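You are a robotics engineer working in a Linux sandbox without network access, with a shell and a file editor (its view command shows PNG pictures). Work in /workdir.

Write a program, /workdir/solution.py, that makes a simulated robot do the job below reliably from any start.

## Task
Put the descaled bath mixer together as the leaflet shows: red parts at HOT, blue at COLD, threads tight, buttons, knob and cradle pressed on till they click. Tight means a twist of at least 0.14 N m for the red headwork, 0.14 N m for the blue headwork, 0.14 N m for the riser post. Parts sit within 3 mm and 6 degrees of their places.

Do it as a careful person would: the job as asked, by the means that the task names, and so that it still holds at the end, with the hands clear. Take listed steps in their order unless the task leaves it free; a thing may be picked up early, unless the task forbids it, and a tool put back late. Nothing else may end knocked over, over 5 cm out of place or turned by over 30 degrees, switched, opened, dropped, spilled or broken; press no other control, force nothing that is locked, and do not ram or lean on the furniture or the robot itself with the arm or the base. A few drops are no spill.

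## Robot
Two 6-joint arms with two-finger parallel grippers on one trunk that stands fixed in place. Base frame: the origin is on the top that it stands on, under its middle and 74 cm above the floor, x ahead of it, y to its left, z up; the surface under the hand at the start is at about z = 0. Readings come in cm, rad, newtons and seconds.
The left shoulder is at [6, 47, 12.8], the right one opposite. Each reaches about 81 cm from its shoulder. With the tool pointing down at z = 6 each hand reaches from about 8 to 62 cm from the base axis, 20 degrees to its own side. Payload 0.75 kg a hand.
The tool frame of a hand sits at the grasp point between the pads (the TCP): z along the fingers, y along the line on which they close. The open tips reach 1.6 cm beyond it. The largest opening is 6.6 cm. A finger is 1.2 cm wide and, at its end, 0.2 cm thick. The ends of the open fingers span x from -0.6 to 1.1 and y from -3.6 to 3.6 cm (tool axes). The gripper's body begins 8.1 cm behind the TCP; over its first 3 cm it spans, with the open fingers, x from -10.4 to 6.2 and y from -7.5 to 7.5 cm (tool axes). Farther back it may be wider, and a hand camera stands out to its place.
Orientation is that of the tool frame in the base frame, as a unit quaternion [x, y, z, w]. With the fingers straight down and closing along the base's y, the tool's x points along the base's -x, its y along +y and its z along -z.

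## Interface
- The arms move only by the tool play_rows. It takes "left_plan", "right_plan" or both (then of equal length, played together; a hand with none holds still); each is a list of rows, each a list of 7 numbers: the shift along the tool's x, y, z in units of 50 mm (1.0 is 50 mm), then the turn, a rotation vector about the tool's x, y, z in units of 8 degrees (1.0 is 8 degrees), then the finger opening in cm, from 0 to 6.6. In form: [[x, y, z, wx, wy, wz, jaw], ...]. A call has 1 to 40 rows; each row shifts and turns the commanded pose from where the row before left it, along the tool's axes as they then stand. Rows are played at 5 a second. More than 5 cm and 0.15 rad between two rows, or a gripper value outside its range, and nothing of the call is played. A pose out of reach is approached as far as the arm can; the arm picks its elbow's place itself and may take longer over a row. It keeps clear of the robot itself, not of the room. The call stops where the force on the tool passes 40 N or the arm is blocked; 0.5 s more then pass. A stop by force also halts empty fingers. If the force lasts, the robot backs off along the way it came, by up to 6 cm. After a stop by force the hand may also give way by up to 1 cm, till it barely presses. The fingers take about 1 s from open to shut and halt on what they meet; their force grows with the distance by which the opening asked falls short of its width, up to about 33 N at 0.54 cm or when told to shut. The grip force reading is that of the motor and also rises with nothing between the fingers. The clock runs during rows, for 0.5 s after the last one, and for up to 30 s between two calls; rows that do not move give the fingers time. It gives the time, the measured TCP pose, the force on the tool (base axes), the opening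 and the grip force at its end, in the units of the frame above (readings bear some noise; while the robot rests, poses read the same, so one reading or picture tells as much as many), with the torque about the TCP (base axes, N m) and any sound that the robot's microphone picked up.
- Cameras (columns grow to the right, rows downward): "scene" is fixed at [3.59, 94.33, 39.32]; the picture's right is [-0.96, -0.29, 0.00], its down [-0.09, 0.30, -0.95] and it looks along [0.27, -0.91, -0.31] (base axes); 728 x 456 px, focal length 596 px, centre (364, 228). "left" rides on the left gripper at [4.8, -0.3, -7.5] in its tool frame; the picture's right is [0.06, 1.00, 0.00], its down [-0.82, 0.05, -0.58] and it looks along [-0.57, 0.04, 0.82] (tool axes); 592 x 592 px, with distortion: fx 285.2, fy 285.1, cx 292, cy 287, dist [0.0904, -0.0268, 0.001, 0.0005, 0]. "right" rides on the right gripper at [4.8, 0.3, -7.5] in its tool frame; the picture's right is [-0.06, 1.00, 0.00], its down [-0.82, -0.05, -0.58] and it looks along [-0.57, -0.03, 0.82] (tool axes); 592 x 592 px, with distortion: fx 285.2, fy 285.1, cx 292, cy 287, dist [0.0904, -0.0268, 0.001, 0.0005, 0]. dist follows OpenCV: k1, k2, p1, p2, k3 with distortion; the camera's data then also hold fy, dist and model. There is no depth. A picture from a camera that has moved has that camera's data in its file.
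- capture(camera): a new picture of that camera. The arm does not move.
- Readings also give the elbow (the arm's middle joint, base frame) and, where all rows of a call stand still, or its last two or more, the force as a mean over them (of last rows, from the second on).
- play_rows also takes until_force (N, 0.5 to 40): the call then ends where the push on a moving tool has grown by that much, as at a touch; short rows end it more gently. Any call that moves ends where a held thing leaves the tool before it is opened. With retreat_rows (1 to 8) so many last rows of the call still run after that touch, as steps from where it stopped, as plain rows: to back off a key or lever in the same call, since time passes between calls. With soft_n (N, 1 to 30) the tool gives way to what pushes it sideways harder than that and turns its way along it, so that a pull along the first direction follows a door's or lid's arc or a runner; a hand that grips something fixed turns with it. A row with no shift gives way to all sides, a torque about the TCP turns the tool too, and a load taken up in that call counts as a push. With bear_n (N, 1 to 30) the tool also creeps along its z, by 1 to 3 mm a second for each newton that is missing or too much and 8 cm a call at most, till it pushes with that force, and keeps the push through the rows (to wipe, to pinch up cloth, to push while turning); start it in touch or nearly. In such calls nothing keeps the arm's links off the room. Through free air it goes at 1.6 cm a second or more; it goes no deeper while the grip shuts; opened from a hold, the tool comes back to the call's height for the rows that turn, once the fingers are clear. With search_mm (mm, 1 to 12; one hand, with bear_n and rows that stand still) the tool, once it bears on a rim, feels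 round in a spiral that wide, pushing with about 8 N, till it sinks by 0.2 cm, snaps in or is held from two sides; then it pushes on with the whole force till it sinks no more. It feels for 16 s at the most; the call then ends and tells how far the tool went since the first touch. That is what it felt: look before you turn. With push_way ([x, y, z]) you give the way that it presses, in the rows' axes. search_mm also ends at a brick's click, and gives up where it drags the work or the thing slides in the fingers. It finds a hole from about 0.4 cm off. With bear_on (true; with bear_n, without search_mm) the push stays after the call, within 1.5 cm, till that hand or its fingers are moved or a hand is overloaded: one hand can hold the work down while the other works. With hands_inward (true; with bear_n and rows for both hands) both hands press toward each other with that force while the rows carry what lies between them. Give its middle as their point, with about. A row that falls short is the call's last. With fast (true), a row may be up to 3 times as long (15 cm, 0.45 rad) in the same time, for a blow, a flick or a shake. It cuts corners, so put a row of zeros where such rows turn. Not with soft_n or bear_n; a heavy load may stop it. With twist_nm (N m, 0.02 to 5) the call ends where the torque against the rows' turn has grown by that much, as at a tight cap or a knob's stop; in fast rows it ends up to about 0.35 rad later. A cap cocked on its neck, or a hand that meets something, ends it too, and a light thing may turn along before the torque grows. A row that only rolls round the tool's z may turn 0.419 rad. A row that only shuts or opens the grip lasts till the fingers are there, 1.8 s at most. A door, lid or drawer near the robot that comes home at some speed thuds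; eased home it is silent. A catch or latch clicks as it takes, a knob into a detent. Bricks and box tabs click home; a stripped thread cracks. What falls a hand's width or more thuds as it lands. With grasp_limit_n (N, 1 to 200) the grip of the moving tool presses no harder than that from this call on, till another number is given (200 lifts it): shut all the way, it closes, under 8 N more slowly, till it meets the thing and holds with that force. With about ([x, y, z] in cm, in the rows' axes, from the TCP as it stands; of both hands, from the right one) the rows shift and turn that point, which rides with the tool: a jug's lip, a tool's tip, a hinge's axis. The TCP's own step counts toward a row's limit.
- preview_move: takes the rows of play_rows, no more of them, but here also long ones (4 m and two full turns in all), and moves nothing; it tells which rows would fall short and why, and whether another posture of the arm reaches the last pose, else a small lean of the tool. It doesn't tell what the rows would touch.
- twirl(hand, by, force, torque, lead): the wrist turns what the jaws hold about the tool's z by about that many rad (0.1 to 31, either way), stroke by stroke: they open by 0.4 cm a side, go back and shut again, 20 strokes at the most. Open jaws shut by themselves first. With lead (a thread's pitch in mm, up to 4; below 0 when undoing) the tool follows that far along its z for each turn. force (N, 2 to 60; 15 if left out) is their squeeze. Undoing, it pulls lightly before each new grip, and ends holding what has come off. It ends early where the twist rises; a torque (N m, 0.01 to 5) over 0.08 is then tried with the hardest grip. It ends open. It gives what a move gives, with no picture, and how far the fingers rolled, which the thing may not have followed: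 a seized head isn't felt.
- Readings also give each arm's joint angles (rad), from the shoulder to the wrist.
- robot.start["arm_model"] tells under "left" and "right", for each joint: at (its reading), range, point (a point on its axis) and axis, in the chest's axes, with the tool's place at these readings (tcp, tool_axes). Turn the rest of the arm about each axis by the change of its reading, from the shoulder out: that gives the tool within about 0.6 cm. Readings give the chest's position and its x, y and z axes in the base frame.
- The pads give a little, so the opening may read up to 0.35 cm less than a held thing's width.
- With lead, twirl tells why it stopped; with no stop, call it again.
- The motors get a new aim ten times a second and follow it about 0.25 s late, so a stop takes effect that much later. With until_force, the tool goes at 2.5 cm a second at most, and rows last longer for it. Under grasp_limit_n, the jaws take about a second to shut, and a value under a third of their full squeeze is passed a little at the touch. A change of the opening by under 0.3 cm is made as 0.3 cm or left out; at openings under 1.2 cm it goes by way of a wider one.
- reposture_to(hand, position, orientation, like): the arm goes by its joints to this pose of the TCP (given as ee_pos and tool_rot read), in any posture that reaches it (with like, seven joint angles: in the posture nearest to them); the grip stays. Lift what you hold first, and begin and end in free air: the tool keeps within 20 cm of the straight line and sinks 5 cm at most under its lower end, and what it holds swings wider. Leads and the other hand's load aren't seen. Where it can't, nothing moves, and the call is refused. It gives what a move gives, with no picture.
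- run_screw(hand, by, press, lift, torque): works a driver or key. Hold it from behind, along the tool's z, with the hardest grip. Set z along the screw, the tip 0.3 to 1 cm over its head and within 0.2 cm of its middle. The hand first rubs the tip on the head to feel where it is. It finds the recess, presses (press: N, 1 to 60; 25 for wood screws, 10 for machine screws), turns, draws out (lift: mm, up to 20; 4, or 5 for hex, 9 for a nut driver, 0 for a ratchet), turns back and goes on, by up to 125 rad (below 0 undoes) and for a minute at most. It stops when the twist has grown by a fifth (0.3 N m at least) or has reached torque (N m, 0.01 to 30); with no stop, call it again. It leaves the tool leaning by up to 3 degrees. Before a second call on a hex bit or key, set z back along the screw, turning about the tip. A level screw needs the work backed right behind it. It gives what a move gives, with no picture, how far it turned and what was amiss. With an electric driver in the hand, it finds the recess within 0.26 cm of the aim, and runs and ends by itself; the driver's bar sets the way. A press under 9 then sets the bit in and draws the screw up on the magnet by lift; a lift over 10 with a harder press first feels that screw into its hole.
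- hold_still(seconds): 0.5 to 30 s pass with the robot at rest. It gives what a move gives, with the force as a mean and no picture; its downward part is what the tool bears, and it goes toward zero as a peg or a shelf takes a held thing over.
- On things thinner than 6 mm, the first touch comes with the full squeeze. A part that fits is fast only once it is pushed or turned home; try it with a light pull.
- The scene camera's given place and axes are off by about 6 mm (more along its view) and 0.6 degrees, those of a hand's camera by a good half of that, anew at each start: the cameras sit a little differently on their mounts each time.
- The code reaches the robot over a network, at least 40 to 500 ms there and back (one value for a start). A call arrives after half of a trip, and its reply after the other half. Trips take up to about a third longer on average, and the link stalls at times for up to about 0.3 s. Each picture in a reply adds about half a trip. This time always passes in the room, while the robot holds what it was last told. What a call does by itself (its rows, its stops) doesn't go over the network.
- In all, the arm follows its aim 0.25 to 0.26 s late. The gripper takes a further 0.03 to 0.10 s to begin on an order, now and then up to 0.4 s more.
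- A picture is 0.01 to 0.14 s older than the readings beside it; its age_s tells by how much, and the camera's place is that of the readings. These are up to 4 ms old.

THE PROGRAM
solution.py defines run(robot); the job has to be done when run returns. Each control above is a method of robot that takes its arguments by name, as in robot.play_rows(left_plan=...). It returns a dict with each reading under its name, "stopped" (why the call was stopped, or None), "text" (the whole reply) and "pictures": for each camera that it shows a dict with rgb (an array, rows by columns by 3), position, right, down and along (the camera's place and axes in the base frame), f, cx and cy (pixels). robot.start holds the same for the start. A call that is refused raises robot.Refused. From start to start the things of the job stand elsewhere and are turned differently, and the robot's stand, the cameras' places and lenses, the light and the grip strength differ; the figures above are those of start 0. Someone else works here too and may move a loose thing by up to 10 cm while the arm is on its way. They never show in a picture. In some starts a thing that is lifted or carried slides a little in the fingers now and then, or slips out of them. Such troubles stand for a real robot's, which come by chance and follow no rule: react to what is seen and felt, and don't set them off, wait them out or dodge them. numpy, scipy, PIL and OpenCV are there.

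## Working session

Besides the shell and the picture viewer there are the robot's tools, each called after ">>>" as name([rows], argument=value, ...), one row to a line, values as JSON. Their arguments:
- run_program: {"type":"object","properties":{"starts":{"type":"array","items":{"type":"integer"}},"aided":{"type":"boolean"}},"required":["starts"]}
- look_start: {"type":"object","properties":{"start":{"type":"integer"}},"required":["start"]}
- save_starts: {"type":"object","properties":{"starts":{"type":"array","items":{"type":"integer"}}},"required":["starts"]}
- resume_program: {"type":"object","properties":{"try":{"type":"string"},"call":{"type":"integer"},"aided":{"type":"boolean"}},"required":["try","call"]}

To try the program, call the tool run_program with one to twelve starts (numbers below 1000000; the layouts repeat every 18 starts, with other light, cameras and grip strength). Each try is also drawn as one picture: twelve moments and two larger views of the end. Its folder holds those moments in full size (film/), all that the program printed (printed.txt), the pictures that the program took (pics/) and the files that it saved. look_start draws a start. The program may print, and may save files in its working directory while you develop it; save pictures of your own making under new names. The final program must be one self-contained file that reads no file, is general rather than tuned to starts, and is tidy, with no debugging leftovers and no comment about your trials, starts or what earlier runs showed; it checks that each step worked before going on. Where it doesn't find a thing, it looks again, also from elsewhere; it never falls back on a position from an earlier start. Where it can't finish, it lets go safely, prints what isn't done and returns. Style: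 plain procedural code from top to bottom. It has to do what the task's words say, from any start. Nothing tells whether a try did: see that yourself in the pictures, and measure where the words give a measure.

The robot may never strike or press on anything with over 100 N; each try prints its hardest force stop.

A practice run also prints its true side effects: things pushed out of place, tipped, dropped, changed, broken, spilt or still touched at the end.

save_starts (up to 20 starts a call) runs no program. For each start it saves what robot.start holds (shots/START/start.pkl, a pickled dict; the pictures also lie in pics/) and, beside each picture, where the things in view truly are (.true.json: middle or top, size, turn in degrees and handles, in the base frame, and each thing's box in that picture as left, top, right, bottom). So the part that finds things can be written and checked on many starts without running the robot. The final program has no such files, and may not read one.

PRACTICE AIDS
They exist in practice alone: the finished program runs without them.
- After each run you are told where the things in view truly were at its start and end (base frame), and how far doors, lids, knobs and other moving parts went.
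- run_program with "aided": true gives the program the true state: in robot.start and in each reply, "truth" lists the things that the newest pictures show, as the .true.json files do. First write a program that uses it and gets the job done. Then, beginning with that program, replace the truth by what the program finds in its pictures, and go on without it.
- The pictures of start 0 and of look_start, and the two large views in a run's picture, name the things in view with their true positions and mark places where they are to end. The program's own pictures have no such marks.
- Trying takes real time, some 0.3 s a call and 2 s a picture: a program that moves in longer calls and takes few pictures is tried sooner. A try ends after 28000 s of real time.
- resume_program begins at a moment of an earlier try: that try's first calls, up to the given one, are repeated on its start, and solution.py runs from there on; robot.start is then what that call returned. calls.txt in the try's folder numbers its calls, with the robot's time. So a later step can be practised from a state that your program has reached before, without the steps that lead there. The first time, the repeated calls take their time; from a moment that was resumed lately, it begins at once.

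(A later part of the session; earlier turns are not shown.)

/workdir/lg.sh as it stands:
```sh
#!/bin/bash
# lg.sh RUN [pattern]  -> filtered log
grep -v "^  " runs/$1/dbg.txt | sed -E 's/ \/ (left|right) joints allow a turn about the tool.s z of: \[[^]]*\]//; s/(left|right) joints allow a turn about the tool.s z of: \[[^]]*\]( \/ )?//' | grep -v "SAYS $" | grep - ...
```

```bash
cd /workdir && cat src/p4_shapes.py; cat devhook.py
```

```text
# ---------------------------------------------------------------- shapes
# A shape is a mesh of small quads.  A profile runs from the bottom, up the outside and into the bore,
# as rows of radius, height and the stuff of the band that follows.

BRASS, CHROME, RED, BLUE, WHITE, WOOD, MAT, BLACK, BORE = range(9)
MAT_TOP, BOARD_TOP = 0.8, 2.0


def circle(sides):
    turns = np.arange(sides) * 2 * np.pi / sides
    return np.c_[np.cos(turns), np.sin(turns)]


def polygon(corners, step):
    return np.vstack([np.linspace(a, b, int(norm(b - a) / step + 0.993), endpoint=False)
                      for a, b in zip(corners, np.roll(corners, -1, 0))])


def lathe(profile, pose=ORIGIN, outline=circle(24), step=0.4):
    rows = np.array([(*row, 0)[:3] for row in profile], float)
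    size = vec(norm(outline).max(), 1)
    counts = (norm(np.diff(rows[:, :2], axis=0) * size) / step + 0.993).astype(int)
    fine = np.vstack([np.linspace(a, b, n, endpoint=False) for a, b, n in zip(rows, rows[1:], counts)] + [rows[-1]])
    stuff = np.repeat(rows[:-1, 2], counts).astype(int)
    grid = carry(pose, np.dstack([fine[:, None, :1] * outline, np.repeat(fine[:, 1:2], len(outline), 1)]))
    beside = np.roll(grid, -1, 1)
    quads = np.stack([grid[:-1], beside[:-1], beside[1:], grid[1:]], 2).reshape(-1, 4, 3)
    faces = np.arange(len(quads)).reshape(len(stuff), -1)
    ends = np.vstack([np.stack(pair, 2).reshape(-1, 2, 3) for pair in ((grid[1:-1], beside[1:-1]), (grid[:-1], grid[1:]))])
    sides = np.vstack([np.stack(pair, 2).reshape(-1, 2) for pair in ((faces[:-1], faces[1:]), (np.roll(faces, 1, 1), faces))])
    normals = unit(np.cross(quads[:, 2] - quads[:, 0], quads[:, 3] - quads[:, 1]))
    stuff = np.repeat(stuff, len(outline))
    bent = (normals[sides[:, 0]] * normals[sides[:, 1]]).sum(1) < 0.72
    return {"quads": quads, "normals": normals, "stuff": stuff, "ends": ends, "sides": sides,
            "crisp": bent & (stuff[sides[:, 0]] < BLACK) | (stuff[sides[:, 0]] != stuff[sides[:, 1]])}


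def along(start, way):
    return vec(*start), swing(UP, unit(vec(*way)))


def tube(points, radius, sides=16):
    points = np.array(points, float)
    return [lathe([(radius, 0, CHROME), (radius, norm(b - a))], along(a, b - a), circle(sides))
            for a, b in zip(points, points[1:])]


def block(low, high, stuff, step):
    (x0, y0, z0), (x1, y1, z1) = low, high
    corners = np.array([(1, 1), (-1, 1), (-1, -1), (1, -1)]) * vec(x1 - x0, y1 - y0) / 2
    return lathe([(0, z0, stuff), (1, z0, stuff), (1, z1, stuff), (0, z1)], (vec(x0 + x1, y0 + y1, 0) / 2, EYE),
                 polygon(corners, step), 2 * step)


def moved(shape, pose):
    return dict(shape, quads=carry(pose, shape["quads"]), ends=carry(pose, shape["ends"]),
                normals=shape["normals"] @ pose[1].T)


def joined(*shapes):
    firsts = np.cumsum([0] + [len(shape["quads"]) for shape in shapes])
    whole = {key: np.concatenate([shape[key] for shape in shapes]) for key in ("quads", "normals", "stuff", "ends", "crisp")}
    whole["sides"] = np.vstack([shape["sides"] + first for shape, first in zip(shapes, firsts)])
    quads = whole["quads"]
    whole["centres"] = quads.mean(1)
    outside = whole["centres"] + 0.7 * whole["normals"]
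    whole["open"] = (cKDTree(whole["centres"]).query(outside)[0] > 0.5) | (whole["stuff"] == BLACK)
    whole["slab"] = (whole["stuff"] == (MAT if MAT in whole["stuff"] else WOOD))
    whole["areas"] = norm(np.cross(quads[:, 2] - quads[:, 0], quads[:, 3] - quads[:, 1])) / 2
    return whole


def copies(shapes, count):
    return [moved(shape, (np.zeros(3), rot_z(2 * np.pi * k / count))) for k in range(count) for shape in shapes]


def jumper_shape():
    return joined(lathe([(0, 0, BLACK), (0.9, 0, BLACK), (0.9, 0.3, BRASS), (0.91, 0.5, BRASS), (0.31, 0.5, BRASS),
                         (0.31, 2.88, BRASS), (0.21, 3.0, BRASS), (0, 3.0)]))


def piston_shape():
    return joined(lathe([(0, 0, BRASS), (0.69, 0, BRASS), (0.815, 0.13, BRASS), (0.815, 0.43, BLACK), (0.815, 0.78, BRASS),
                         (0.815, 2.42, BLACK), (0.815, 2.77, BRASS), (0.815, 3.07, BRASS), (0.69, 3.2, BRASS), (0, 3.2)]))


def headwork_shape(colour):
    return joined(
        lathe([(0.38, 0.5, BORE), (0.38, 0, BRASS), (0.92, 0, BRASS), (1.0, 0.8)]),
        lathe([(0.6, 0.8, BRASS), (1.5, 0.8, BRASS), (1.5, 2.0, BRASS), (0.6, 2.0)], ORIGIN, polygon(circle(6), 0.3)),
        lathe([(0.88, 2.0, BRASS), (0.92, 2.2, colour), (0.92, 3.12, colour), (0.4, 3.12, BRASS), (0.4, 6.72, BRASS),
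               (0.3, 6.8, BRASS), (0, 6.8)]))


def shroud_shape():
    return joined(lathe([(1.0, 2.7, BORE), (1.85, 1.3, BORE), (1.9, 0, CHROME), (2.06, 0, CHROME), (1.97, 0.9, CHROME),
                         (1.9, 1.7, CHROME), (1.54, 2.46, CHROME), (1.0, 3.1, CHROME), (0.48, 3.1, BLACK), (0.48, 2.8, BLACK),
                         (0, 2.8)]))


def handle_shape():
    spoke = lathe([(0.34, 0.9, CHROME), (0.32, 1.78, CHROME), (0.52, 2.3, CHROME), (0.55, 2.5, CHROME), (0.28, 2.8, CHROME),
                   (0, 2.8)], along((0, 0, 1.2), (1, 0, 0)), circle(12))
    hub = lathe([(0, 0.5, BLACK), (0.44, 0.5, BLACK), (0.44, 0, CHROME), (0.95, 0, CHROME), (1.08, 1.6, CHROME),
                 (0.96, 2.0, CHROME), (0.44, 2.0, BLACK), (0.44, 1.5, BLACK), (0, 1.5)])
    return joined(hub, *copies([spoke], 4))


def button_shape(colour):
    return joined(lathe([(0, 0.5, BORE), (0.42, 0.5, BORE), (0.42, 0, CHROME), (1.04, 0, CHROME), (1.04, 0.44, colour),
                         (1.05, 1.1, colour), (0.92, 1.4, colour), (0, 1.4)]))


def knob_shape():
    return joined(lathe([(0, 0.8, BORE), (0.35, 0.8, BORE), (0.35, 0, WHITE), (1.0, 0, WHITE), (1.07, 1.72, WHITE),
                         (0.82, 2.2, WHITE), (0, 2.2)]))


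def riser_shape():
    return joined(lathe([(0, 0.9, BORE), (1.3, 0.9, BORE), (1.3, 0, CHROME), (1.78, 0, CHROME), (1.78, 1.2, CHROME),
                         (1.6, 1.45, CHROME), (1.32, 2.2, CHROME), (0.7, 3.2, CHROME), (0.7, 8.4, CHROME), (0.9, 8.85, CHROME),
                         (0.9, 9.5, CHROME), (0.4, 9.5, BRASS), (0.4, 10.6, BRASS), (0.3, 10.7, BRASS), (0, 10.7)]))


def cradle_shape():
    prong = [(0, 1.8), (0.95, 1.85), (1.48, 2.3), (1.48, 3.55), (2.02, 4.47)]
    forks = [piece for side in (-1, 1) for piece in tube([(3.8, side * y, z) for y, z in prong], 0.28, 10)]
    hub = lathe([(0.42, 0.5, BORE), (0.42, 0, CHROME), (0.9, 0, CHROME), (0.9, 1.78, CHROME), (0.7, 2.0, CHROME), (0, 2.0)])
    return joined(hub, *copies(forks + [block((0.6, -0.42, 1.7), (3.6, 0.42, 2.0), CHROME, 0.3)], 2))


def handset_shape():
    """The grip lies along x, and the head hangs at its -x end."""
    grip = lathe([(0.63, -7.6, CHROME), (0.63, -5.7, CHROME), (1.12, -5.7, CHROME), (1.28, -5.3, CHROME), (1.1, -4.95, WHITE),
                  (1.1, 5.9, CHROME), (1.28, 6.25, CHROME), (1.12, 6.64, CHROME), (0.8, 6.64, BRASS), (0.8, 8.15, BRASS),
                  (0, 8.15)], along((0, 0, 0), (1, 0, 0)))
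    head = lathe([(0, -3.4, CHROME), (2.5, -3.4, CHROME), (2.62, -2.95, CHROME), (1.23, -2.25, CHROME), (0.68, -1.5, CHROME),
                  (0.63, -1.1)], (vec(-9.1, 0, 0), EYE))
    return joined(grip, head, *tube([(-7.6, 0, 0), (-8.65, 0, -0.15), (-9.1, 0, -1.1)], 0.63))


def mixer_shape():
    """COLD is at +x and the spout points to -y."""
    port = lathe([(2.6, 2, CHROME), (2.6, 2.35, CHROME), (1.35, 3.15, CHROME), (1.35, 4.15, CHROME), (2.05, 5.7, CHROME),
                  (2.05, 8.47, CHROME), (1.06, 8.47, BORE), (1.06, 6, BORE), (0, 6)], (vec(9, 0, 0), EYE))
    centre = lathe([(1.2, 4.2, CHROME), (1.96, 4.8, CHROME), (1.96, 8.27, CHROME), (1.23, 8.27, BRASS), (1.23, 9.08, BRASS),
                    (0.94, 9.08, BORE), (0.94, 7, BORE), (0, 7)])
    pin = lathe([(0.8, 7, CHROME), (0.8, 8.1, CHROME), (0.29, 8.1, BRASS), (0.29, 9.2, BRASS), (0, 9.2)],
                (vec(0, -5.6, 0), EYE), circle(16))
    spout = tube([(0, -1.8, 5.7), (0, -6.7, 6.3), (0, -8.1, 6.0), (0, -8.85, 4.55)], 1.05)
    board = block((-13.5, -7.68, 0), (13.5, 5.3, BOARD_TOP), WOOD, 1)
    return joined(centre, pin, board, *spout, *copies([port] + tube([(2, 0, 5.74), (7, 0, 5.74)], 1.1), 2))


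def mat_shape(width, *fittings):
    return joined(block((-10.5, -width / 2, 0), (10.5, width / 2, MAT_TOP), MAT, 1), *fittings)


def pegged_mat_shape():
    return mat_shape(20, *[lathe([(0.3, 0.8, WOOD), (0.3, 2, WOOD), (0, 2)], (vec(7.5, y, 0), EYE), circle(8))
                           for y in (-1.5, 5.5)])


def blocked_mat_shape():
    return mat_shape(24, *[block((5.5, y - 0.4, 0.8), (9.5, y + 0.4, 4.3), WOOD, 0.5) for y in (-5.8, 1.9)])
"""dev: wraps the robot so that every call and reply is recorded; dbg() goes to dbg.txt"""
import pickle,time,os,cv2,numpy as np
T0=time.time(); REC=[]; LAST={'t':0.0,'n':0,'truth':None}
def dbg(*a,level=1):
    with np.printoptions(precision=2,suppress=True,linewidth=220):
        s=' '.join(('%.3g'%x if isinstance(x,(float,np.floating)) else str(x)) for x in a)
    with open('dbg.txt','a') as f: f.write(('  ' if level>1 else '')+'[%d %.0fs] '%(LAST['n'],LAST['t'])+s+'\n')
def keep(name,k,r):
    d={a:b for a,b in r.items() if a!='pictures'}; d['pictures']={}
    for c,p in r.get('pictures',{}).items():
        f='im%04d_%s.png'%(LAST['n'],c[0]); cv2.imwrite(f,p['rgb'][:,:,::-1]); d['pictures'][c]=dict({a:b for a,b in p.items() if a!='rgb'},file=f)
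    LAST['t']=r.get('time',LAST['t']); LAST['truth']=r.get('truth',LAST['truth'])
    with open('rec.pkl','ab') as f: pickle.dump((LAST['n'],name,k,d,time.time()-T0),f)
def stash(kind,**k):
    with open('stash.pkl','ab') as f: pickle.dump((LAST['n'],kind,k),f)
class Wrap:
    def __init__(s,robot): s.r=robot; s.start=robot.start; s.Refused=robot.Refused; keep('start',{},robot.start)
    def __getattr__(s,name):
        def f(**k):
            r=getattr(s.r,name)(**k); LAST['n']+=1; keep(name,k,r); return r
        return f
```

```bash
cd /workdir && ls runs | tail -20; ./lg.sh 012_start21 "SCREW|stroke|rolled|twist|EXP|SETBACK|PLAN|DONE" 200 | head -230
```

```text
009_start2
009_start3
009_start5
009_start9
010_start10
010_start12
010_start13
010_start4
010_start6
010_start8
011_start0
011_start1
011_start2
011_start4
012_start18
012_start21
012_start26
012_start33
012_start35
012_start50
[38 65s] PLAN riser 0.469 riser direct right (0, 0, 10) [ 39.41 -22.12   6.15]
[56 109s] SCREW left 1.13 5.24
[64 129s] stroke [-0.49 -0.27 -1.32] 1.53 0.00507 [-0.2  1.6  9.2]
[66 135s] rolled 5.23 [-0.39 -0.26 -0.91] 1.33 0.0477 0.00769 [-0.4  0.   8.6]
[68 137s] TRUE stroke riser [-0.01 -0.02  8.65] tilt 0 yaw 58 mixer [35.4, 1.7, 4.6] 105
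[71 143s] stroke [-0.29 -0.76 -0.24] 1.3 -0.0298 [ 1.3 -2.1 -0.6]
[73 148s] rolled 5.23 [-1.11 -0.3  -1.11] 1.3 0.0381 0.00688 [ 1.8 -4.8  0.5]
[75 150s] TRUE stroke riser [-0.01 -0.02  8.45] tilt 0 yaw 119 mixer [35.3, 1.7, 4.6] 105
[78 156s] stroke [-1.09 -0.52 -1.92] 1.3 -0.0413 [-0.6  0.2  1.9]
[80 162s] rolled 5.23 [-0.89 -0.32 -3.35] 1.3 0.0149 0.00369 [-1.2  0.3  8.7]
[82 164s] TRUE stroke riser [-0.01 -0.02  8.35] tilt 0 yaw -179 mixer [35.3, 1.7, 4.6] 105
[85 170s] stroke [-1.36 -1.   -3.25] 1.3 -0.0235 [ 3.5 -5.5  1.7]
[87 174s] rolled 3.48 [-0.25  1.32 -3.32] 1.3 -0.103 0 [ 1.8 -3.   4.1]
[88 175s] twist 1.13 1.3 0.138 0.0357
[89 176s] twist 1.16 1.3 0.223 0.0314
[90 177s] twist 1.19 1.3 0.180 0.0226
[91 178s] twist 1.2 1.3 0.218 0.0275
[92 179s] twist 1.21 1.3 0.209 0.0342
[93 180s] twist 1.23 1.3 0.173 0.0292
[94 181s] twist 1.24 1.3 0.135 0.0282
[95 182s] twist 1.28 1.3 0.122 0.0306
[96 183s] twist 1.32 1.3 0.067 0.0215
[97 184s] twist 1.35 1.3 0.107 0.0245
[98 185s] twist 1.39 1.3 0.028 0.0235
[99 186s] twist 1.42 1.3 0.046 0.0218
[100 187s] twist 1.46 1.3 0.122 0.0256
[101 188s] twist 1.49 1.3 0.137 0.0275
[102 189s] twist 1.52 1.3 0.129 0.027
[103 190s] twist 1.56 1.3 0.158 0.0211
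[104 191s] twist 1.59 1.3 0.177 0.0286
[105 192s] twist 1.61 1.28 0.164 0.0249
[106 193s] twist 1.65 1.26 0.032 0.0182
[107 194s] twist 1.69 1.24 0.066 0.0138
[108 195s] twist 1.72 1.24 0.038 0.0243
[109 196s] twist 1.75 1.24 0.148 0.0269
[110 197s] twist 1.79 1.22 0.096 0.0256
[111 198s] twist 1.82 1.22 0.124 0.0284
[112 198s] twist 1.87 1.21 -0.005 0.0149
[113 199s] twist 1.9 1.21 0.087 0.0202
[113 199s] EXP post 0.209
[121 207s] EXP post undo open 1.21 1.13 turned -0.107 [-3, -5, -1, 0, -7, -3, -5, -4]
[133 218s] EXP post redo open 1.13 1.04 turned 0.342 [6, 11, 6, 18, 22, 23, 21, 20, 10, 7, 9, 14]
[136 225s] EXP tip 1.8 [ 0.15  0.15 -3.24] [ 0.9 -2.   3.5]
[137 226s] EXP tip 1.3 [-0.62 -1.08  0.88] [ 2.3 -6.4  2.1]
[138 227s] EXP tip 1 [-0.43 -1.39  3.78] [ 3.4 -7.2  4.5]
[140 229s] EXP z [-0.18 -0.    1.49] [-5.5  9.   4.9]
[171 258s] EXP nut open 3.37 2.56 turned 0.877 [24, 19, 17, 20, 15, 20, 16, 8, 3, -16, 10, 8, 16, 21, 24, 26, 28, 30, 27, 25, 28, 41, 49, 43, 46, 48, 44, 49, 28, 28]
[171 258s] EXP z [-0.44  0.15  2.33] [-7.6 12.8 13.7]
[175 262s] TRUE stroke riser [-0.03  0.08  8.25] tilt 0 yaw -3 mixer [35.3, 1.7, 4.6] 104
[179 267s] DONE 1 None
[179 267s] PLAN red headwork 1.44 red headwork direct left (1, 0, -60) [17.81 34.89  2.1 ]
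[198 298s] SCREW right 2.5 1.05
[205 316s] stroke [-0.88  0.15 -0.88] 2.65 -0.126 [-3.9 -4.4  0.4]
[207 318s] rolled 1.04 [-0.35  1.11 -1.42] 2.54 0.0547 0.00527 [3.2 3.  2. ]
[209 320s] TRUE stroke red headwork [-9.02 -0.05  8.2 ] tilt 0 yaw 26 mixer [35.3, 1.7, 4.6] 104
[212 324s] stroke [-1.84  0.51 -2.43] 2.54 0.0181 [ 3.8  5.6 -0.3]
[214 326s] rolled 1.04 [-0.56  1.49 -2.61] 2.54 0.0644 0.00685 [3.9 2.9 0.3]
[216 327s] TRUE stroke red headwork [-9.02 -0.05  8.2 ] tilt 0 yaw -33 mixer [35.3, 1.7, 4.6] 104
[219 331s] stroke [-0.23 -0.14  1.42] 2.54 0.00739 [ 3.4  4.8 -0.1]
[221 334s] rolled 1.04 [-0.27 -0.41  1.17] 2.54 0.0596 0.00834 [-3.2 -3.9  3.1]
[223 335s] TRUE stroke red headwork [-9.02 -0.05  8.2 ] tilt 0 yaw -92 mixer [35.3, 1.7, 4.6] 104
[226 339s] stroke [ 0.86 -0.5  -1.14] 2.54 -0.0475 [ 2.5  3.7 -1.3]
[228 342s] rolled 1.04 [-0.12 -1.51 -1.37] 2.54 0.0782 0.00592 [-4.3 -6.   4.8]
[230 343s] TRUE stroke red headwork [-9.02 -0.05  8.1 ] tilt 0 yaw -152 mixer [35.3, 1.7, 4.6] 104
[233 347s] stroke [ 1.   -0.46 -1.05] 2.54 0.000549 [1.4 1.2 0.5]
[235 349s] rolled 1.04 [ 0.03 -1.78 -1.29] 2.54 0.0755 0.0038 [-3.5 -5.8  7.2]
[237 350s] TRUE stroke red headwork [-9.02 -0.05  8.1 ] tilt 0 yaw 148 mixer [35.3, 1.7, 4.6] 104
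[240 354s] stroke [ 0.48 -0.55 -1.57] 2.54 0.00293 [-1.2 -3.  -0.5]
[242 357s] rolled 1.05 [-0.22 -1.17 -2.  ] 2.54 0.0327 -0.00248 [-2.9 -5.9 12.2]
[244 358s] TRUE stroke red headwork [-9.02 -0.05  8.1 ] tilt 0 yaw 88 mixer [35.3, 1.7, 4.6] 104
[247 362s] stroke [-0.18  0.37 -2.71] 2.54 -0.0412 [1.  1.  0.3]
[249 364s] rolled 1.04 [ 0.22  0.59 -3.15] 2.54 0.0348 0.00857 [ 1.4  1.6 10.2]
[251 366s] TRUE stroke red headwork [-8.98  0.11  8.  ] tilt 0 yaw 27 mixer [35.3, 1.7, 4.6] 105
[254 369s] stroke [-0.24  0.31 -3.99] 2.54 -0.0225 [-1.  -2.3  2.3]
[256 372s] rolled 1.04 [ 0.1   0.64 -4.38] 2.54 0.0849 0.00953 [1.1 0.3 9.5]
[258 373s] TRUE stroke red headwork [-8.98  0.11  8.  ] tilt 0 yaw -32 mixer [35.3, 1.7, 4.6] 105
[261 377s] stroke [ 0.38  0.22 -2.28] 2.54 0.0113 [-1.9 -4.6 -0.1]
[263 379s] rolled 1.04 [ 0.4   0.21 -2.59] 2.54 0.0233 0.00511 [-0.9 -3.6  0.7]
[265 380s] TRUE stroke red headwork [-8.98  0.11  8.  ] tilt 0 yaw -92 mixer [35.3, 1.7, 4.6] 105
[268 384s] stroke [-0.39  0.27 -1.23] 2.54 0.00225 [2.5 3.9 0.2]
[270 387s] rolled 1.04 [-0.01  0.59 -1.53] 2.54 0.0208 0.00888 [-0.4  0.7  0.2]
[272 388s] TRUE stroke red headwork [-8.98  0.11  8.  ] tilt 0 yaw -152 mixer [35.3, 1.7, 4.6] 105
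[275 392s] stroke [ 0.59 -0.16 -3.28] 2.54 0.0102 [-2.2 -2.8 -0.4]
[277 394s] rolled 1.04 [ 0.32 -0.37 -3.67] 2.54 0.0189 0.00399 [-4.3 -3.6  0.3]
[279 395s] TRUE stroke red headwork [-8.98  0.11  7.9 ] tilt 0 yaw 148 mixer [35.3, 1.7, 4.6] 105
[282 399s] stroke [-0.85  0.4  -0.67] 2.54 -0.00224 [ 1.7  1.4 -0.2]
[284 402s] rolled 1.03 [ 0.05  1.15 -1.46] 2.54 0.0471 0.0085 [3.  2.1 6.5]
[286 403s] TRUE stroke red headwork [-8.98  0.11  7.9 ] tilt 0 yaw 88 mixer [35.3, 1.7, 4.6] 105
[289 407s] stroke [-0.04  0.19 -3.04] 2.54 -0.00135 [2.7 3.2 0. ]
[291 409s] rolled 1.04 [ 0.28  0.43 -3.48] 2.54 0.0249 0.00361 [0.6 0.2 1.7]
[293 410s] TRUE stroke red headwork [-8.98  0.11  7.9 ] tilt 0 yaw 28 mixer [35.3, 1.7, 4.6] 105
[296 414s] stroke [-0.09  0.08 -5.02] 2.54 -0.000882 [-2.2 -3.5 -0.4]
[298 417s] rolled 1.04 [ 0.23  0.46 -5.4 ] 2.54 0.0738 0.00379 [ 0.2 -0.3  1.3]
[300 418s] TRUE stroke red headwork [-8.98  0.11  7.8 ] tilt 0 yaw -32 mixer [35.3, 1.7, 4.6] 105
[303 422s] stroke [ 0.32 -0.17 -3.04] 2.54 -0.0228 [ 3.8  4.9 -0.3]
[305 425s] rolled 1.04 [ 0.43 -0.11 -3.33] 2.54 0.0167 0.0146 [-2.8 -1.4  2.6]
[307 426s] TRUE stroke red headwork [-8.98  0.11  7.8 ] tilt 0 yaw -92 mixer [35.3, 1.7, 4.6] 105
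[310 430s] stroke [-0.86  0.42 -3.65] 2.54 0.0158 [-5.  -6.5  0.1]
[312 433s] rolled 1.04 [ 0.15  1.13 -3.96] 2.54 0.0197 0.00777 [3.5 1.8 0.1]
[314 434s] TRUE stroke red headwork [-8.98  0.11  7.8 ] tilt 0 yaw -152 mixer [35.3, 1.7, 4.6] 105
[317 438s] stroke [ 0.17  0.13 -5.34] 2.54 0.00365 [-0.1 -0.5  0.7]
[319 440s] rolled 1.04 [ 0.41  0.36 -5.67] 2.54 -0.00149 0.00541 [2.4 1.1 3. ]
[321 442s] TRUE stroke red headwork [-8.98  0.11  7.8 ] tilt 0 yaw 148 mixer [35.3, 1.7, 4.6] 105
[324 446s] stroke [-0.71  0.36 -2.87] 2.54 0.0177 [2.2 3.7 1.1]
[326 448s] rolled 1.03 [ 0.12  1.27 -3.41] 2.54 -0.0529 0 [0.4 0.8 0.1]
[327 449s] twist 2.34 2.54 0.217 0.0277
[328 450s] twist 2.36 2.54 0.207 0.0259
[329 451s] twist 2.37 2.54 0.226 0.0254
[330 452s] twist 2.39 2.54 0.186 0.0277
[331 453s] twist 2.4 2.54 0.248 0.0246
[332 454s] twist 2.42 2.54 0.236 0.0283
[333 455s] twist 2.43 2.54 0.276 0.0304
[334 456s] twist 2.44 2.54 0.227 0.0299
[335 457s] twist 2.46 2.54 0.237 0.0279
[349 470s] EXP hex undo open 2.54 2.54 turned -0.246 [3, -18, -29, -28, -20, -24, -23, -21, -23, -20, -20, -19, -13, -11]
[377 497s] EXP hex open 2.54 2.2 turned 0.824 [0, 15, 15, 17, 20, 24, 25, 24, 24, 26, 27, 28, 31, 40, 49, 56, 56, 58, 54, 55, 52, 52, 48, 41, 47, 39, 20, -2]
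[379 498s] TRUE stroke red headwork [-8.98  0.14  7.7 ] tilt 0 yaw 75 mixer [35.2, 1.5, 4.6] 104
[383 502s] DONE 2 None
[386 513s] EXP jaw 6.6 [np.float64(16.0), np.float64(13.0)]
[387 514s] EXP jaw 2.7 [np.float64(14.0), np.float64(13.0)]
[388 516s] EXP jaw 0 [np.float64(13.5), np.float64(13.0)]
```

```bash
cd /workdir && for s in 18 21 26 33 35 50; do echo == $s; ./lg.sh 012_start$s "SCREW|EXP (post|tip|z|nut|hex)|rolled (5|4|3|2)" 230; done
```

```text
== 18
[55 117s] SCREW left 1.04 5.24
[64 141s] rolled 5.23 [ 0.23 -0.7  -0.31] 1.29 0.0277 0.00617 [-2.1  0.3 11.5]
[71 155s] rolled 5.23 [-0.56 -0.15 -1.3 ] 1.29 0.0363 0.00448 [ 1.5 -3.8 -1.2]
[78 170s] rolled 5.23 [-0.44 -0.06 -2.89] 1.29 0.0664 0.00592 [ 0.2 -3.1  3.7]
[85 182s] rolled 3.11 [-0.02 -0.56 -4.14] 1.29 -0.142 0 [-1.5  3.   1.4]
[111 211s] EXP post 0.189
[119 220s] EXP post undo open 1.29 1.29 turned -0.0972 [3, -17, -17, -14, -14, -17, -18, -17]
[131 233s] EXP post redo open 1.29 1.29 turned 0.335 [19, 15, 13, 12, 12, 13, 8, 15, 15, 14, 18, 18]
[134 240s] EXP tip 1.8 [-1.   -0.01 -0.68] [ 4.3 -6.4  1.4]
[135 242s] EXP tip 1.3 [-0.31 -0.36  1.39] [ 4.1 -6.3  0.5]
[136 243s] EXP tip 1 [-0.4  -1.    3.45] [ 4.7 -6.8  4. ]
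[138 246s] EXP z [-0.16 -0.12  1.33] [-0.4 -1.1 -0.2]
[161 270s] EXP nut open 3.39 3.39 turned 0.593 [23, 26, 25, 26, 29, 24, 37, 44, 47, 54, 55, 57, 51, 54, 58, 55, 39, 52, 57, 67, 80, 82]
[161 270s] EXP z [-0.48 -0.04  1.38] [-2.4  6.6 10.2]
== 21
[56 109s] SCREW left 1.13 5.24
[66 135s] rolled 5.23 [-0.39 -0.26 -0.91] 1.33 0.0477 0.00769 [-0.4  0.   8.6]
[73 148s] rolled 5.23 [-1.11 -0.3  -1.11] 1.3 0.0381 0.00688 [ 1.8 -4.8  0.5]
[80 162s] rolled 5.23 [-0.89 -0.32 -3.35] 1.3 0.0149 0.00369 [-1.2  0.3  8.7]
[87 174s] rolled 3.48 [-0.25  1.32 -3.32] 1.3 -0.103 0 [ 1.8 -3.   4.1]
[113 199s] EXP post 0.209
[121 207s] EXP post undo open 1.21 1.13 turned -0.107 [-3, -5, -1, 0, -7, -3, -5, -4]
[133 218s] EXP post redo open 1.13 1.04 turned 0.342 [6, 11, 6, 18, 22, 23, 21, 20, 10, 7, 9, 14]
[136 225s] EXP tip 1.8 [ 0.15  0.15 -3.24] [ 0.9 -2.   3.5]
[137 226s] EXP tip 1.3 [-0.62 -1.08  0.88] [ 2.3 -6.4  2.1]
[138 227s] EXP tip 1 [-0.43 -1.39  3.78] [ 3.4 -7.2  4.5]
[140 229s] EXP z [-0.18 -0.    1.49] [-5.5  9.   4.9]
[171 258s] EXP nut open 3.37 2.56 turned 0.877 [24, 19, 17, 20, 15, 20, 16, 8, 3, -16, 10, 8, 16, 21, 24, 26, 28, 30, 27, 25, 28, 41, 49, 43, 46, 48, 44, 49, 28, 28]
[171 258s] EXP z [-0.44  0.15  2.33] [-7.6 12.8 13.7]
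[198 298s] SCREW right 2.5 1.05
[349 470s] EXP hex undo open 2.54 2.54 turned -0.246 [3, -18, -29, -28, -20, -24, -23, -21, -23, -20, -20, -19, -13, -11]
[377 497s] EXP hex open 2.54 2.2 turned 0.824 [0, 15, 15, 17, 20, 24, 25, 24, 24, 26, 27, 28, 31, 40, 49, 56, 56, 58, 54, 55, 52, 52, 48, 41, 47, 39, 20, -2]
== 26
[56 105s] SCREW left 0.911 5.24
[65 127s] rolled 5.23 [-0.54  0.01 -0.63] 1.35 0.0765 0.0059 [ 2.3 -1.7  6.5]
[72 140s] rolled 5.24 [-1.14  0.44 -1.77] 1.29 0.00812 0.00277 [-4.3  5.4  3.5]
[79 154s] rolled 5.23 [-0.21 -0.54 -2.33] 1.29 0.0599 0.00299 [ 1.4 -3.2 -9.5]
[86 166s] rolled 3.18 [-0.06 -0.31 -3.69] 1.29 -0.163 0 [-2.   3.8  5.4]
[112 191s] EXP post 0.182
[120 199s] EXP post undo open 1.29 1.29 turned -0.0927 [1, -14, -18, -20, -19, -17, -15, -19]
[132 210s] EXP post redo open 1.29 1.29 turned 0.325 [9, 7, 11, 15, 13, 17, 22, 20, 21, 21, 23, 19]
[135 217s] EXP tip 1.8 [ 0.17 -1.5  -1.87] [ 0.6 -1.1  1.7]
[136 218s] EXP tip 1.3 [ 0.35 -2.58  0.92] [ 2.8 -6.1  3.4]
[137 219s] EXP tip 1 [-0.74 -2.81  2.93] [-0.9 -0.8 12.7]
[139 221s] EXP z [-0.14 -0.16  1.28] [-1.2  4.   9.4]
[157 238s] EXP nut open 3.48 3.36 turned 0.447 [26, 25, 28, 25, 27, 24, 42, 19, 39, 46, 60, 63, 77, 72, 74, 73, 91]
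[157 238s] EXP z [-0.75 -0.39  1.35] [ 1.1 -6.5 12.4]
== 33
[55 131s] SCREW right 0.815 5.24
[63 151s] rolled 5.23 [-0.46 -0.95 -0.72] 1.3 0.035 0.00259 [-3.8 -5.3  1.5]
[70 168s] rolled 5.23 [-0.9  -1.44 -2.08] 1.29 0.0591 0.00897 [ -3.1  -5.9 -10.5]
[77 185s] rolled 5.23 [-0.35  0.07 -3.93] 1.29 0.0375 0.015 [ 0.  -1.6 -2.3]
[84 202s] rolled 3.2 [-6.13 -0.72  0.11] 1.17 0.0388 0 [-5.  -8.1 -0.6]
[106 232s] EXP post 0.26
[114 244s] EXP post undo open 0.78 0.75 turned -0.0916 [18, -4, -6, -6, -11, -14, -14, -15]
[124 258s] EXP post redo open 0.75 0.7 turned 0.26 [16, 24, 25, 29, 28, 13, 16, 21, 29, 36]
[127 266s] EXP tip 1.8 [ 3.08  0.55 -3.01] [0.1 1.  2. ]
[128 268s] EXP tip 1.3 [4.09 1.05 1.14] [5.9 7.  1.7]
[129 269s] EXP tip 1 [4.18 0.94 3.39] [6.6 7.1 3.6]
[131 272s] EXP z [ 0.36 -0.32  1.37] [-10.5 -12.3   8.1]
[162 316s] EXP nut open 3.35 2.31 turned 0.876 [0, 2, 7, 7, 13, 10, 25, 27, 24, 22, 18, 30, 28, 31, 31, 32, 32, 38, 38, 45, 50, 49, 33, 33, 38, 35, 42, 34, 39, 23]
[162 316s] EXP z [ 0.36 -0.57  2.42] [-16.9 -23.4  11.8]
[205 406s] SCREW left 2.59 1.05
[356 670s] EXP hex undo open 2.53 2.53 turned -0.245 [6, -20, -29, -23, -30, -25, -25, -28, -22, -22, -19, -21, -20, -16]
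[406 741s] EXP hex open 2.53 0 turned 1.47 [17, 20, 20, 22, 19, 22, 23, 26, 33, 28, 27, 29, 38, 46, 45, 44, 42, 44, 37, 35, 24, 49, 63, 77, 79, 75, 82, 94, 98, 5, 7, 7, 8, 14, 18, 21, 25, 13, 31, 28, 29, 36, 54, 72, 73, 7, 24, 17,
== 35
[66 144s] SCREW left 1.72 5.24
[75 166s] rolled 5.23 [-0.58  0.11  4.75] 1.28 0.0716 0.00296 [ 0.7 -3.  -4.6]
[82 180s] rolled 5.23 [ 0.38 -0.18 -1.47] 1.28 0.0446 0.00713 [  0.5  -0.4 -13.3]
[89 193s] rolled 5.23 [ 0.13  0.25 -0.66] 1.28 0.0547 0.00773 [-0.1 -0.8 -0.9]
[96 206s] rolled 3.3 [-0.93  2.3  -3.26] 1.3 -0.0974 0 [-4.2  3.9 -2.4]
[122 232s] EXP post 0.17
[130 240s] EXP post undo open 1.2 1.14 turned -0.112 [-5, -9, -14, -5, -5, -5, -4, -5]
[142 252s] EXP post redo open 1.14 1.04 turned 0.344 [13, 12, 12, 19, 19, 20, 0, 1, 6, 5, 7, 17]
[145 259s] EXP tip 1.8 [-0.18 -0.23 -3.38] [ 1.5 -0.9  2.1]
[146 260s] EXP tip 1.3 [ 0.01 -0.92 -1.39] [ 5.9 -5.6  2.2]
[147 261s] EXP tip 1 [ 0.29 -1.43  1.42] [ 4.2 -5.9  3.1]
[148 263s] EXP tip 0.7 [ 0.42 -1.51  4.47] [  7.9 -10.3   4.5]
[150 265s] EXP z [-0.15  0.09  1.38] [-5.2  7.6  9.7]
[181 295s] EXP nut open 3.32 0.62 turned 0.887 [21, 20, 27, 25, 24, 23, 27, 26, 42, 43, 39, 36, 19, 26, 20, 28, 34, 24, 36, 15, 20, 6, 38, 36, 43, 45, 42, 46, 45, 30]
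[181 295s] EXP z [-0.66  0.06  2.72] [-13.1  14.9  15.2]
[227 376s] SCREW left 2.16 1.05
[376 549s] EXP hex undo open 2.52 2.52 turned -0.244 [13, -8, -27, -28, -30, -24, -20, -21, -18, -16, -19, -15, -13, -16]
[426 599s] EXP hex open 2.52 2.38 turned 1.47 [14, 16, 16, 19, 23, 22, 28, 26, 26, 28, 24, 37, 56, 65, 64, 58, 58, 57, 57, 53, 51, 48, 52, 48, 50, 10, 36, 25, 33, -1, 5, 5, 10, 15, 21, 21, 19, 22, 29, 26, 36, 37, 41, 24, 40, 39, 2
== 50
[56 107s] SCREW right 0.555 5.24
[64 124s] rolled 5.23 [ 0.52 -1.82  0.73] 1.3 0.0556 0.00604 [  0.4   1.1 -10.3]
[71 137s] rolled 5.23 [ 0.97 -0.52 -1.4 ] 1.3 0.0533 0.00691 [-1.4 -3.5  0.1]
[78 150s] rolled 5.23 [ 0.69 -0.93 -2.85] 1.3 0.0507 0.00749 [-0.3 -1.5  4.1]
[85 162s] rolled 3.16 [ 1.5  -0.35 -3.79] 1.32 -0.155 0 [1.3 3.1 1.3]
[111 186s] EXP post 0.208
[119 194s] EXP post undo open 1.3 1.3 turned -0.0907 [2, -7, -13, -13, -10, -15, -14, -18]
[131 206s] EXP post redo open 1.3 1.3 turned 0.335 [18, 16, 18, 21, 17, 15, 13, 15, 11, 12, 8, 10]
[134 212s] EXP tip 1.8 [ 1.06  0.56 -2.32] [1.1 0.7 2.2]
[135 213s] EXP tip 1.3 [1.27 0.66 1.08] [3.5 4.2 3.2]
[136 214s] EXP tip 1 [1.72 1.13 3.85] [5.7 5.9 4.8]
[138 216s] EXP z [0.09 0.01 1.4 ] [-1.9 -4.  -0.3]
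[166 242s] EXP nut open 3.51 3.4 turned 0.752 [27, 31, 30, 29, 27, 35, 27, 27, 22, 12, 13, 18, 30, 40, 45, 49, 59, 59, 58, 54, 50, 63, 69, 67, 75, 79, 89]
[166 242s] EXP z [ 0.14 -0.38  1.39] [-2.7 -3.5 12.9]
```

```bash
cd /workdir && for s in 12 13 4; do echo == $s; ./lg.sh 010_start$s "SCREW|rolled|TRUE stroke|twist|stopped" 170 | head -48; done
```

```text
== 12
[174 375s] SCREW right 0.968 5.24
[183 401s] rolled 5.23 [ 0.98 -1.19  2.08] 2.53 0.08 0.00736 [ 0.6 -0.3 -4.1]
[186 403s] TRUE stroke red headwork [-9.01 -0.05  8.1 ] tilt 0 yaw -29 mixer [30.2, -4.2, 4.6] -174
[191 415s] rolled 5.23 [ 0.21 -3.19 -5.02] 2.53 0.06 0.0033 [-0.2 -0.1  9.4]
[194 417s] TRUE stroke red headwork [-9.01 -0.05  8.  ] tilt 0 yaw 30 mixer [30.2, -4.2, 4.6] -174
[199 430s] rolled 5.23 [ 0.32 -2.53 -2.73] 2.53 0.1 0.00312 [-0.5 -4.1 -8.3]
[202 432s] TRUE stroke red headwork [-9.01 -0.05  7.8 ] tilt 0 yaw 90 mixer [30.2, -4.3, 4.6] -174
[207 443s] stopped stopped in row 14 (right hand): the torque grew by the amount asked; the commanded pose is now the measured one
[207 443s] rolled 3.32 [-0.16 -2.55 -7.52] 2.54 -0.28 0 [0.1 0.3 5.8]
[210 445s] TRUE stroke red headwork [-9.    0.05  7.7 ] tilt 0 yaw -100 mixer [30.2, -4.2, 4.6] -174
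[241 494s] SCREW right 0.909 5.24
[251 522s] rolled 5.22 [-0.07 -0.33 -1.03] 2.92 0.03 0.0141 [-0.8 -1.7  4.6]
[254 524s] TRUE stroke blue headwork [9.   0.07 8.1 ] tilt 0 yaw 77 mixer [30.2, -4.3, 4.6] -174
[259 536s] rolled 5.22 [ 0.31  0.52 -2.95] 2.92 0.02 0.0152 [0.4 2.8 0.2]
[262 538s] TRUE stroke blue headwork [9.   0.07 8.  ] tilt 0 yaw 138 mixer [30.2, -4.3, 4.6] -174
[267 550s] rolled 5.23 [ 0.11  0.4  -5.24] 2.92 0.08 0.0116 [ 0.1  2.3 -0.1]
[270 552s] TRUE stroke blue headwork [9.   0.07 7.8 ] tilt 0 yaw -160 mixer [30.2, -4.3, 4.6] -174
[275 563s] stopped stopped in row 13 (right hand): the torque grew by the amount asked; the commanded pose is now the measured one
[275 563s] rolled 3.08 [-0.55 -0.11 -4.98] 2.62 -0.08 0 [-2.  -2.4  1.9]
[276 564s] twist 3.1 2.53 0.030 0.0193
[277 565s] twist 3.13 2.53 0.070 0.0227
[278 566s] twist 3.17 2.53 0.080 0.0208
[279 567s] twist 3.21 2.53 0.070 0.021
[280 568s] twist 3.25 2.53 0.090 0.0214
[281 569s] twist 3.28 2.53 0.090 0.0239
[282 570s] twist 3.31 2.53 0.140 0.0294
[283 571s] twist 3.34 2.53 0.140 0.0253
[284 572s] twist 3.37 2.53 0.170 0.03
[285 573s] twist 3.4 2.53 0.190 0.0289
[286 574s] twist 3.42 2.53 0.220 0.0289
[287 575s] twist 3.44 2.53 0.210 0.0328
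[290 577s] TRUE stroke blue headwork [9.   0.07 7.7 ] tilt 0 yaw 29 mixer [30.2, -4.3, 4.6] -174
[571 1083s] SCREW right 0.551 5.24
[580 1107s] rolled 5.23 [-0.38 -1.66 -1.06] 1.3 0.02 0.00558 [ 1.3 -0.8  0.1]
[583 1109s] TRUE stroke riser [-0.06  0.02  8.65] tilt 0 yaw 162 mixer [30.2, -4.4, 4.6] -174
[588 1121s] rolled 5.23 [ 0.49  0.48 -2.32] 1.3 0.04 0.00516 [1.4 0.1 1.4]
[591 1123s] TRUE stroke riser [-0.06  0.02  8.45] tilt 0 yaw -137 mixer [30.2, -4.4, 4.6] -174
[596 1135s] rolled 5.23 [-0.73 -1.59 -4.01] 1.3 0.06 0.0012 [-0.5 -1.8 -0.2]
[599 1137s] TRUE stroke riser [-0.06  0.02  8.35] tilt 0 yaw -77 mixer [30.2, -4.4, 4.6] -174
[604 1148s] stopped stopped in row 13 (right hand): the torque grew by the amount asked; the commanded pose is now the measured one
[604 1148s] rolled 3.14 [-0.14 -0.69 -5.03] 1.32 -0.16 0 [-1.  -2.4 -0.4]
[605 1149s] twist 3.14 1.3 0.080 0.0364
[606 1150s] twist 3.18 1.3 0.080 0.0321
[607 1151s] twist 3.21 1.3 0.130 0.0393
[608 1152s] twist 3.24 1.3 0.120 0.0351
[609 1153s] twist 3.27 1.3 0.140 0.0431
[610 1154s] twist 3.3 1.3 0.180 0.042
[611 1155s] twist 3.32 1.3 0.230 0.0474
== 13
[171 318s] SCREW left 0.535 5.24
[179 334s] rolled 5.23 [ 1.06 -1.03 -1.94] 2.55 0.04 0.00742 [ 1.4 -0.3  0.6]
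[182 336s] TRUE stroke red headwork [-9.02 -0.05  8.1 ] tilt 0 yaw 11 mixer [33.3, 4.0, 4.6] -76
[187 349s] rolled 5.22 [-0.08  0.07 -2.05] 2.52 0.04 0.00901 [0.9 0.3 4.3]
[190 351s] TRUE stroke red headwork [-9.02 -0.05  7.9 ] tilt 0 yaw 71 mixer [33.3, 4.0, 4.6] -76
[195 364s] rolled 5.23 [-0.52  0.59 -6.96] 2.52 0.03 0.000755 [-1.5  2.8  2.8]
[198 366s] TRUE stroke red headwork [-9.02 -0.05  7.8 ] tilt 0 yaw 131 mixer [33.3, 4.0, 4.6] -76
[203 377s] stopped stopped in row 11 (left hand): the torque grew by the amount asked; the commanded pose is now the measured one
[203 377s] rolled 2.65 [-0.12  0.3  -5.27] 2.55 -0.23 0 [ 2.  -0.7  4.7]
[204 378s] twist 2.64 2.52 -0.010 0.0291
[205 379s] twist 2.67 2.52 0.220 0.0447
[206 380s] twist 2.69 2.52 0.230 0.0482
[207 381s] twist 2.72 2.52 0.240 0.0404
[208 382s] twist 2.74 2.52 0.280 0.0453
[211 384s] TRUE stroke red headwork [-9.02 -0.05  7.7 ] tilt 0 yaw -26 mixer [33.3, 4.0, 4.6] -76
[258 490s] SCREW right 0.542 5.24
[266 507s] rolled 5.22 [-2.39 -0.21 -1.18] 2.55 0.03 0.00657 [ 4.4  3.5 -0.1]
[269 508s] TRUE stroke blue headwork [8.96 0.05 8.1 ] tilt 0 yaw 112 mixer [33.1, 3.9, 4.6] -77
[274 521s] rolled 5.23 [-2.42  0.56 -3.73] 2.52 0.03 0.0114 [2.  2.6 1.7]
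[277 523s] TRUE stroke blue headwork [8.96 0.05 8.  ] tilt 0 yaw 175 mixer [33.1, 3.9, 4.6] -77
[282 535s] rolled 5.22 [-2.08  1.19 -0.31] 2.52 0.04 0.00777 [-3.5 -1.1  0.6]
[285 537s] TRUE stroke blue headwork [8.98 0.14 7.8 ] tilt 0 yaw -125 mixer [33.1, 3.9, 4.6] -77
[290 546s] stopped stopped in row 3 (right hand): the torque grew by the amount asked; the commanded pose is now the measured one
[290 546s] rolled 0.647 [-1.26 -1.33 -8.04] 2.55 -0.02 0 [0.9 0.4 2.6]
[291 547s] twist 0.682 2.55 0.050 0.00718
[292 548s] twist 0.717 2.55 0.100 0.0112
[293 549s] twist 0.747 2.55 0.170 0.0154
[294 550s] twist 0.772 2.55 0.130 0.0177
[295 551s] twist 0.802 2.55 0.160 0.0197
[296 552s] twist 0.832 2.55 0.190 0.0175
[297 553s] twist 0.862 2.55 0.090 0.0129
[298 554s] twist 0.898 2.55 0.120 0.0124
[299 555s] twist 0.934 2.55 0.100 0.00903
[300 556s] twist 0.967 2.55 0.070 0.0103
[301 557s] twist 1 2.55 0.150 0.0095
[302 558s] twist 1.03 2.55 0.120 0.0157
[305 560s] TRUE stroke blue headwork [8.98 0.14 7.8 ] tilt 0 yaw 176 mixer [33.1, 3.9, 4.6] -77
[310 568s] stopped stopped in row 10 (right hand): the torque grew by the amount asked; the commanded pose is now the measured one
[310 568s] rolled 2.15 [-1.27 -3.31 -6.23] 2.55 -0.23 0 [-1.2 -2.1  0.6]
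[311 569s] twist 2.15 2.52 -0.090 0.0302
[312 570s] twist 2.16 2.52 0.280 0.0509
[315 572s] TRUE stroke blue headwork [ 8.99 -0.05  7.7 ] tilt 0 yaw 48 mixer [33.4, 4.0, 4.6] -75
[553 989s] SCREW left 0.558 5.24
[562 1014s] rolled 5.23 [-0.11 -0.25  1.91] 1.3 0.05 0.00536 [ 2.6 -4.6 -6.8]
[565 1016s] TRUE stroke riser [-0.01 -0.02  8.65] tilt 0 yaw 107 mixer [33.4, 4.0, 4.6] -75
[570 1028s] rolled 5.23 [-0.65  0.14 -3.43] 1.33 0.05 0.0041 [-1.1  0.5  9.6]
[573 1030s] TRUE stroke riser [-0.01 -0.02  8.45] tilt 0 yaw 166 mixer [33.4, 4.0, 4.6] -75
[578 1042s] rolled 5.23 [ 0.29 -0.58 -3.44] 1.3 0 0.00917 [ 2.9 -5.4  0.3]
== 4
[184 429s] SCREW left 0.541 5.24
[193 456s] rolled 5.23 [ 2.29 -0.87  0.47] 2.63 0.02 0.00697 [ 2.8 -2.7  1.1]
[196 459s] TRUE stroke red headwork [-8.98  0.11  8.1 ] tilt 0 yaw -44 mixer [33.3, 2.5, 4.6] -75
[201 474s] rolled 5.23 [ 1.3  -0.7  -5.46] 2.54 0.06 0.00546 [-1.3  0.9 -0.8]
[204 477s] TRUE stroke red headwork [-8.98  0.11  8.  ] tilt 0 yaw 10 mixer [33.3, 2.5, 4.6] -75
[209 492s] rolled 5.23 [ 0.16 -0.13 -1.76] 2.54 0.05 0.00544 [-0.9  2.1  1.4]
[212 494s] TRUE stroke red headwork [-8.98  0.11  7.8 ] tilt 0 yaw 69 mixer [33.3, 2.5, 4.6] -75
[217 508s] stopped stopped in row 12 (left hand): the torque grew by the amount asked; the commanded pose is now the measured one
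[217 508s] rolled 2.94 [ 0.23 -0.88 -7.87] 2.54 -0.23 0 [ 2.4 -1.2  0.7]
[218 509s] twist 2.94 2.54 -0.010 0.026
[219 511s] twist 2.97 2.54 0.240 0.0423
[220 512s] twist 2.98 2.54 0.250 0.0474
[221 514s] twist 3 2.54 0.270 0.0501
[224 516s] TRUE stroke red headwork [-8.98  0.11  7.7 ] tilt 0 yaw -102 mixer [33.3, 2.5, 4.6] -75
[248 568s] SCREW right 0.961 5.24
[257 598s] rolled 5.22 [-0.17 -0.14  0.57] 2.91 0.06 0.0136 [ 2.9  4.8 -5.5]
[260 601s] TRUE stroke blue headwork [9.01 0.05 8.1 ] tilt 0 yaw -43 mixer [33.3, 2.5, 4.6] -75
[265 616s] rolled 5.23 [-0.29 -0.94 -4.49] 2.91 0.05 0.00541 [-1.1 -2.2  0.9]
[268 619s] TRUE stroke blue headwork [9.01 0.05 8.  ] tilt 0 yaw 18 mixer [33.3, 2.5, 4.6] -75
[273 634s] rolled 5.23 [-1.   -0.89 -5.38] 2.91 0.05 0.0101 [ 4.   5.9 -0.3]
[276 637s] TRUE stroke blue headwork [8.92 0.01 7.8 ] tilt 0 yaw 81 mixer [33.3, 2.5, 4.6] -76
[281 651s] stopped stopped in row 13 (right hand): the torque grew by the amount asked; the commanded pose is now the measured one
[281 651s] rolled 3.12 [-3.8  -0.48 -6.21] 2.79 -0.16 0 [-2.6 -3.8  5.9]
[282 652s] twist 3.13 2.76 -0.090 0.0206
[283 654s] twist 3.16 2.73 -0.040 0.0292
[284 655s] twist 3.2 2.69 -0.030 0.0297
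[285 657s] twist 3.23 2.65 -0.010 0.0328
[286 658s] twist 3.27 2.61 0.110 0.0343
[287 659s] twist 3.3 2.59 0.110 0.0405
[288 661s] twist 3.34 2.57 0.090 0.0372
[289 662s] twist 3.37 2.55 0.160 0.0362
[290 664s] twist 3.4 2.54 0.150 0.0406
[291 665s] twist 3.43 2.54 0.180 0.0419
[292 666s] twist 3.45 2.54 0.180 0.0462
[293 668s] twist 3.48 2.54 0.210 0.0428
[296 670s] TRUE stroke blue headwork [8.92 0.01 7.7 ] tilt 0 yaw -90 mixer [33.3, 2.5, 4.6] -76
[301 681s] stopped stopped in row 4 (right hand): the torque grew by the amount asked; the commanded pose is now the measured one
[301 681s] rolled 0.374 [ 6.52 -3.03 -6.04] 2.54 -0.23 0 [4.  3.1 1.2]
[302 682s] twist 0.361 2.54 -0.040 0.0343
[303 684s] twist 0.39 2.54 0.230 0.0457
[304 685s] twist 0.41 2.54 0.230 0.0469
[305 686s] twist 0.432 2.54 0.250 0.0469
[306 688s] twist 0.449 2.54 0.210 0.0501
[307 689s] twist 0.475 2.54 0.260 0.0474
[308 691s] twist 0.492 2.54 0.250 0.0496
[309 692s] twist 0.51 2.54 0.260 0.0512
[310 693s] twist 0.526 2.54 0.290 0.0538
[313 696s] TRUE stroke blue headwork [8.92 0.01 7.7 ] tilt 0 yaw -98 mixer [33.3, 2.5, 4.6] -76
```

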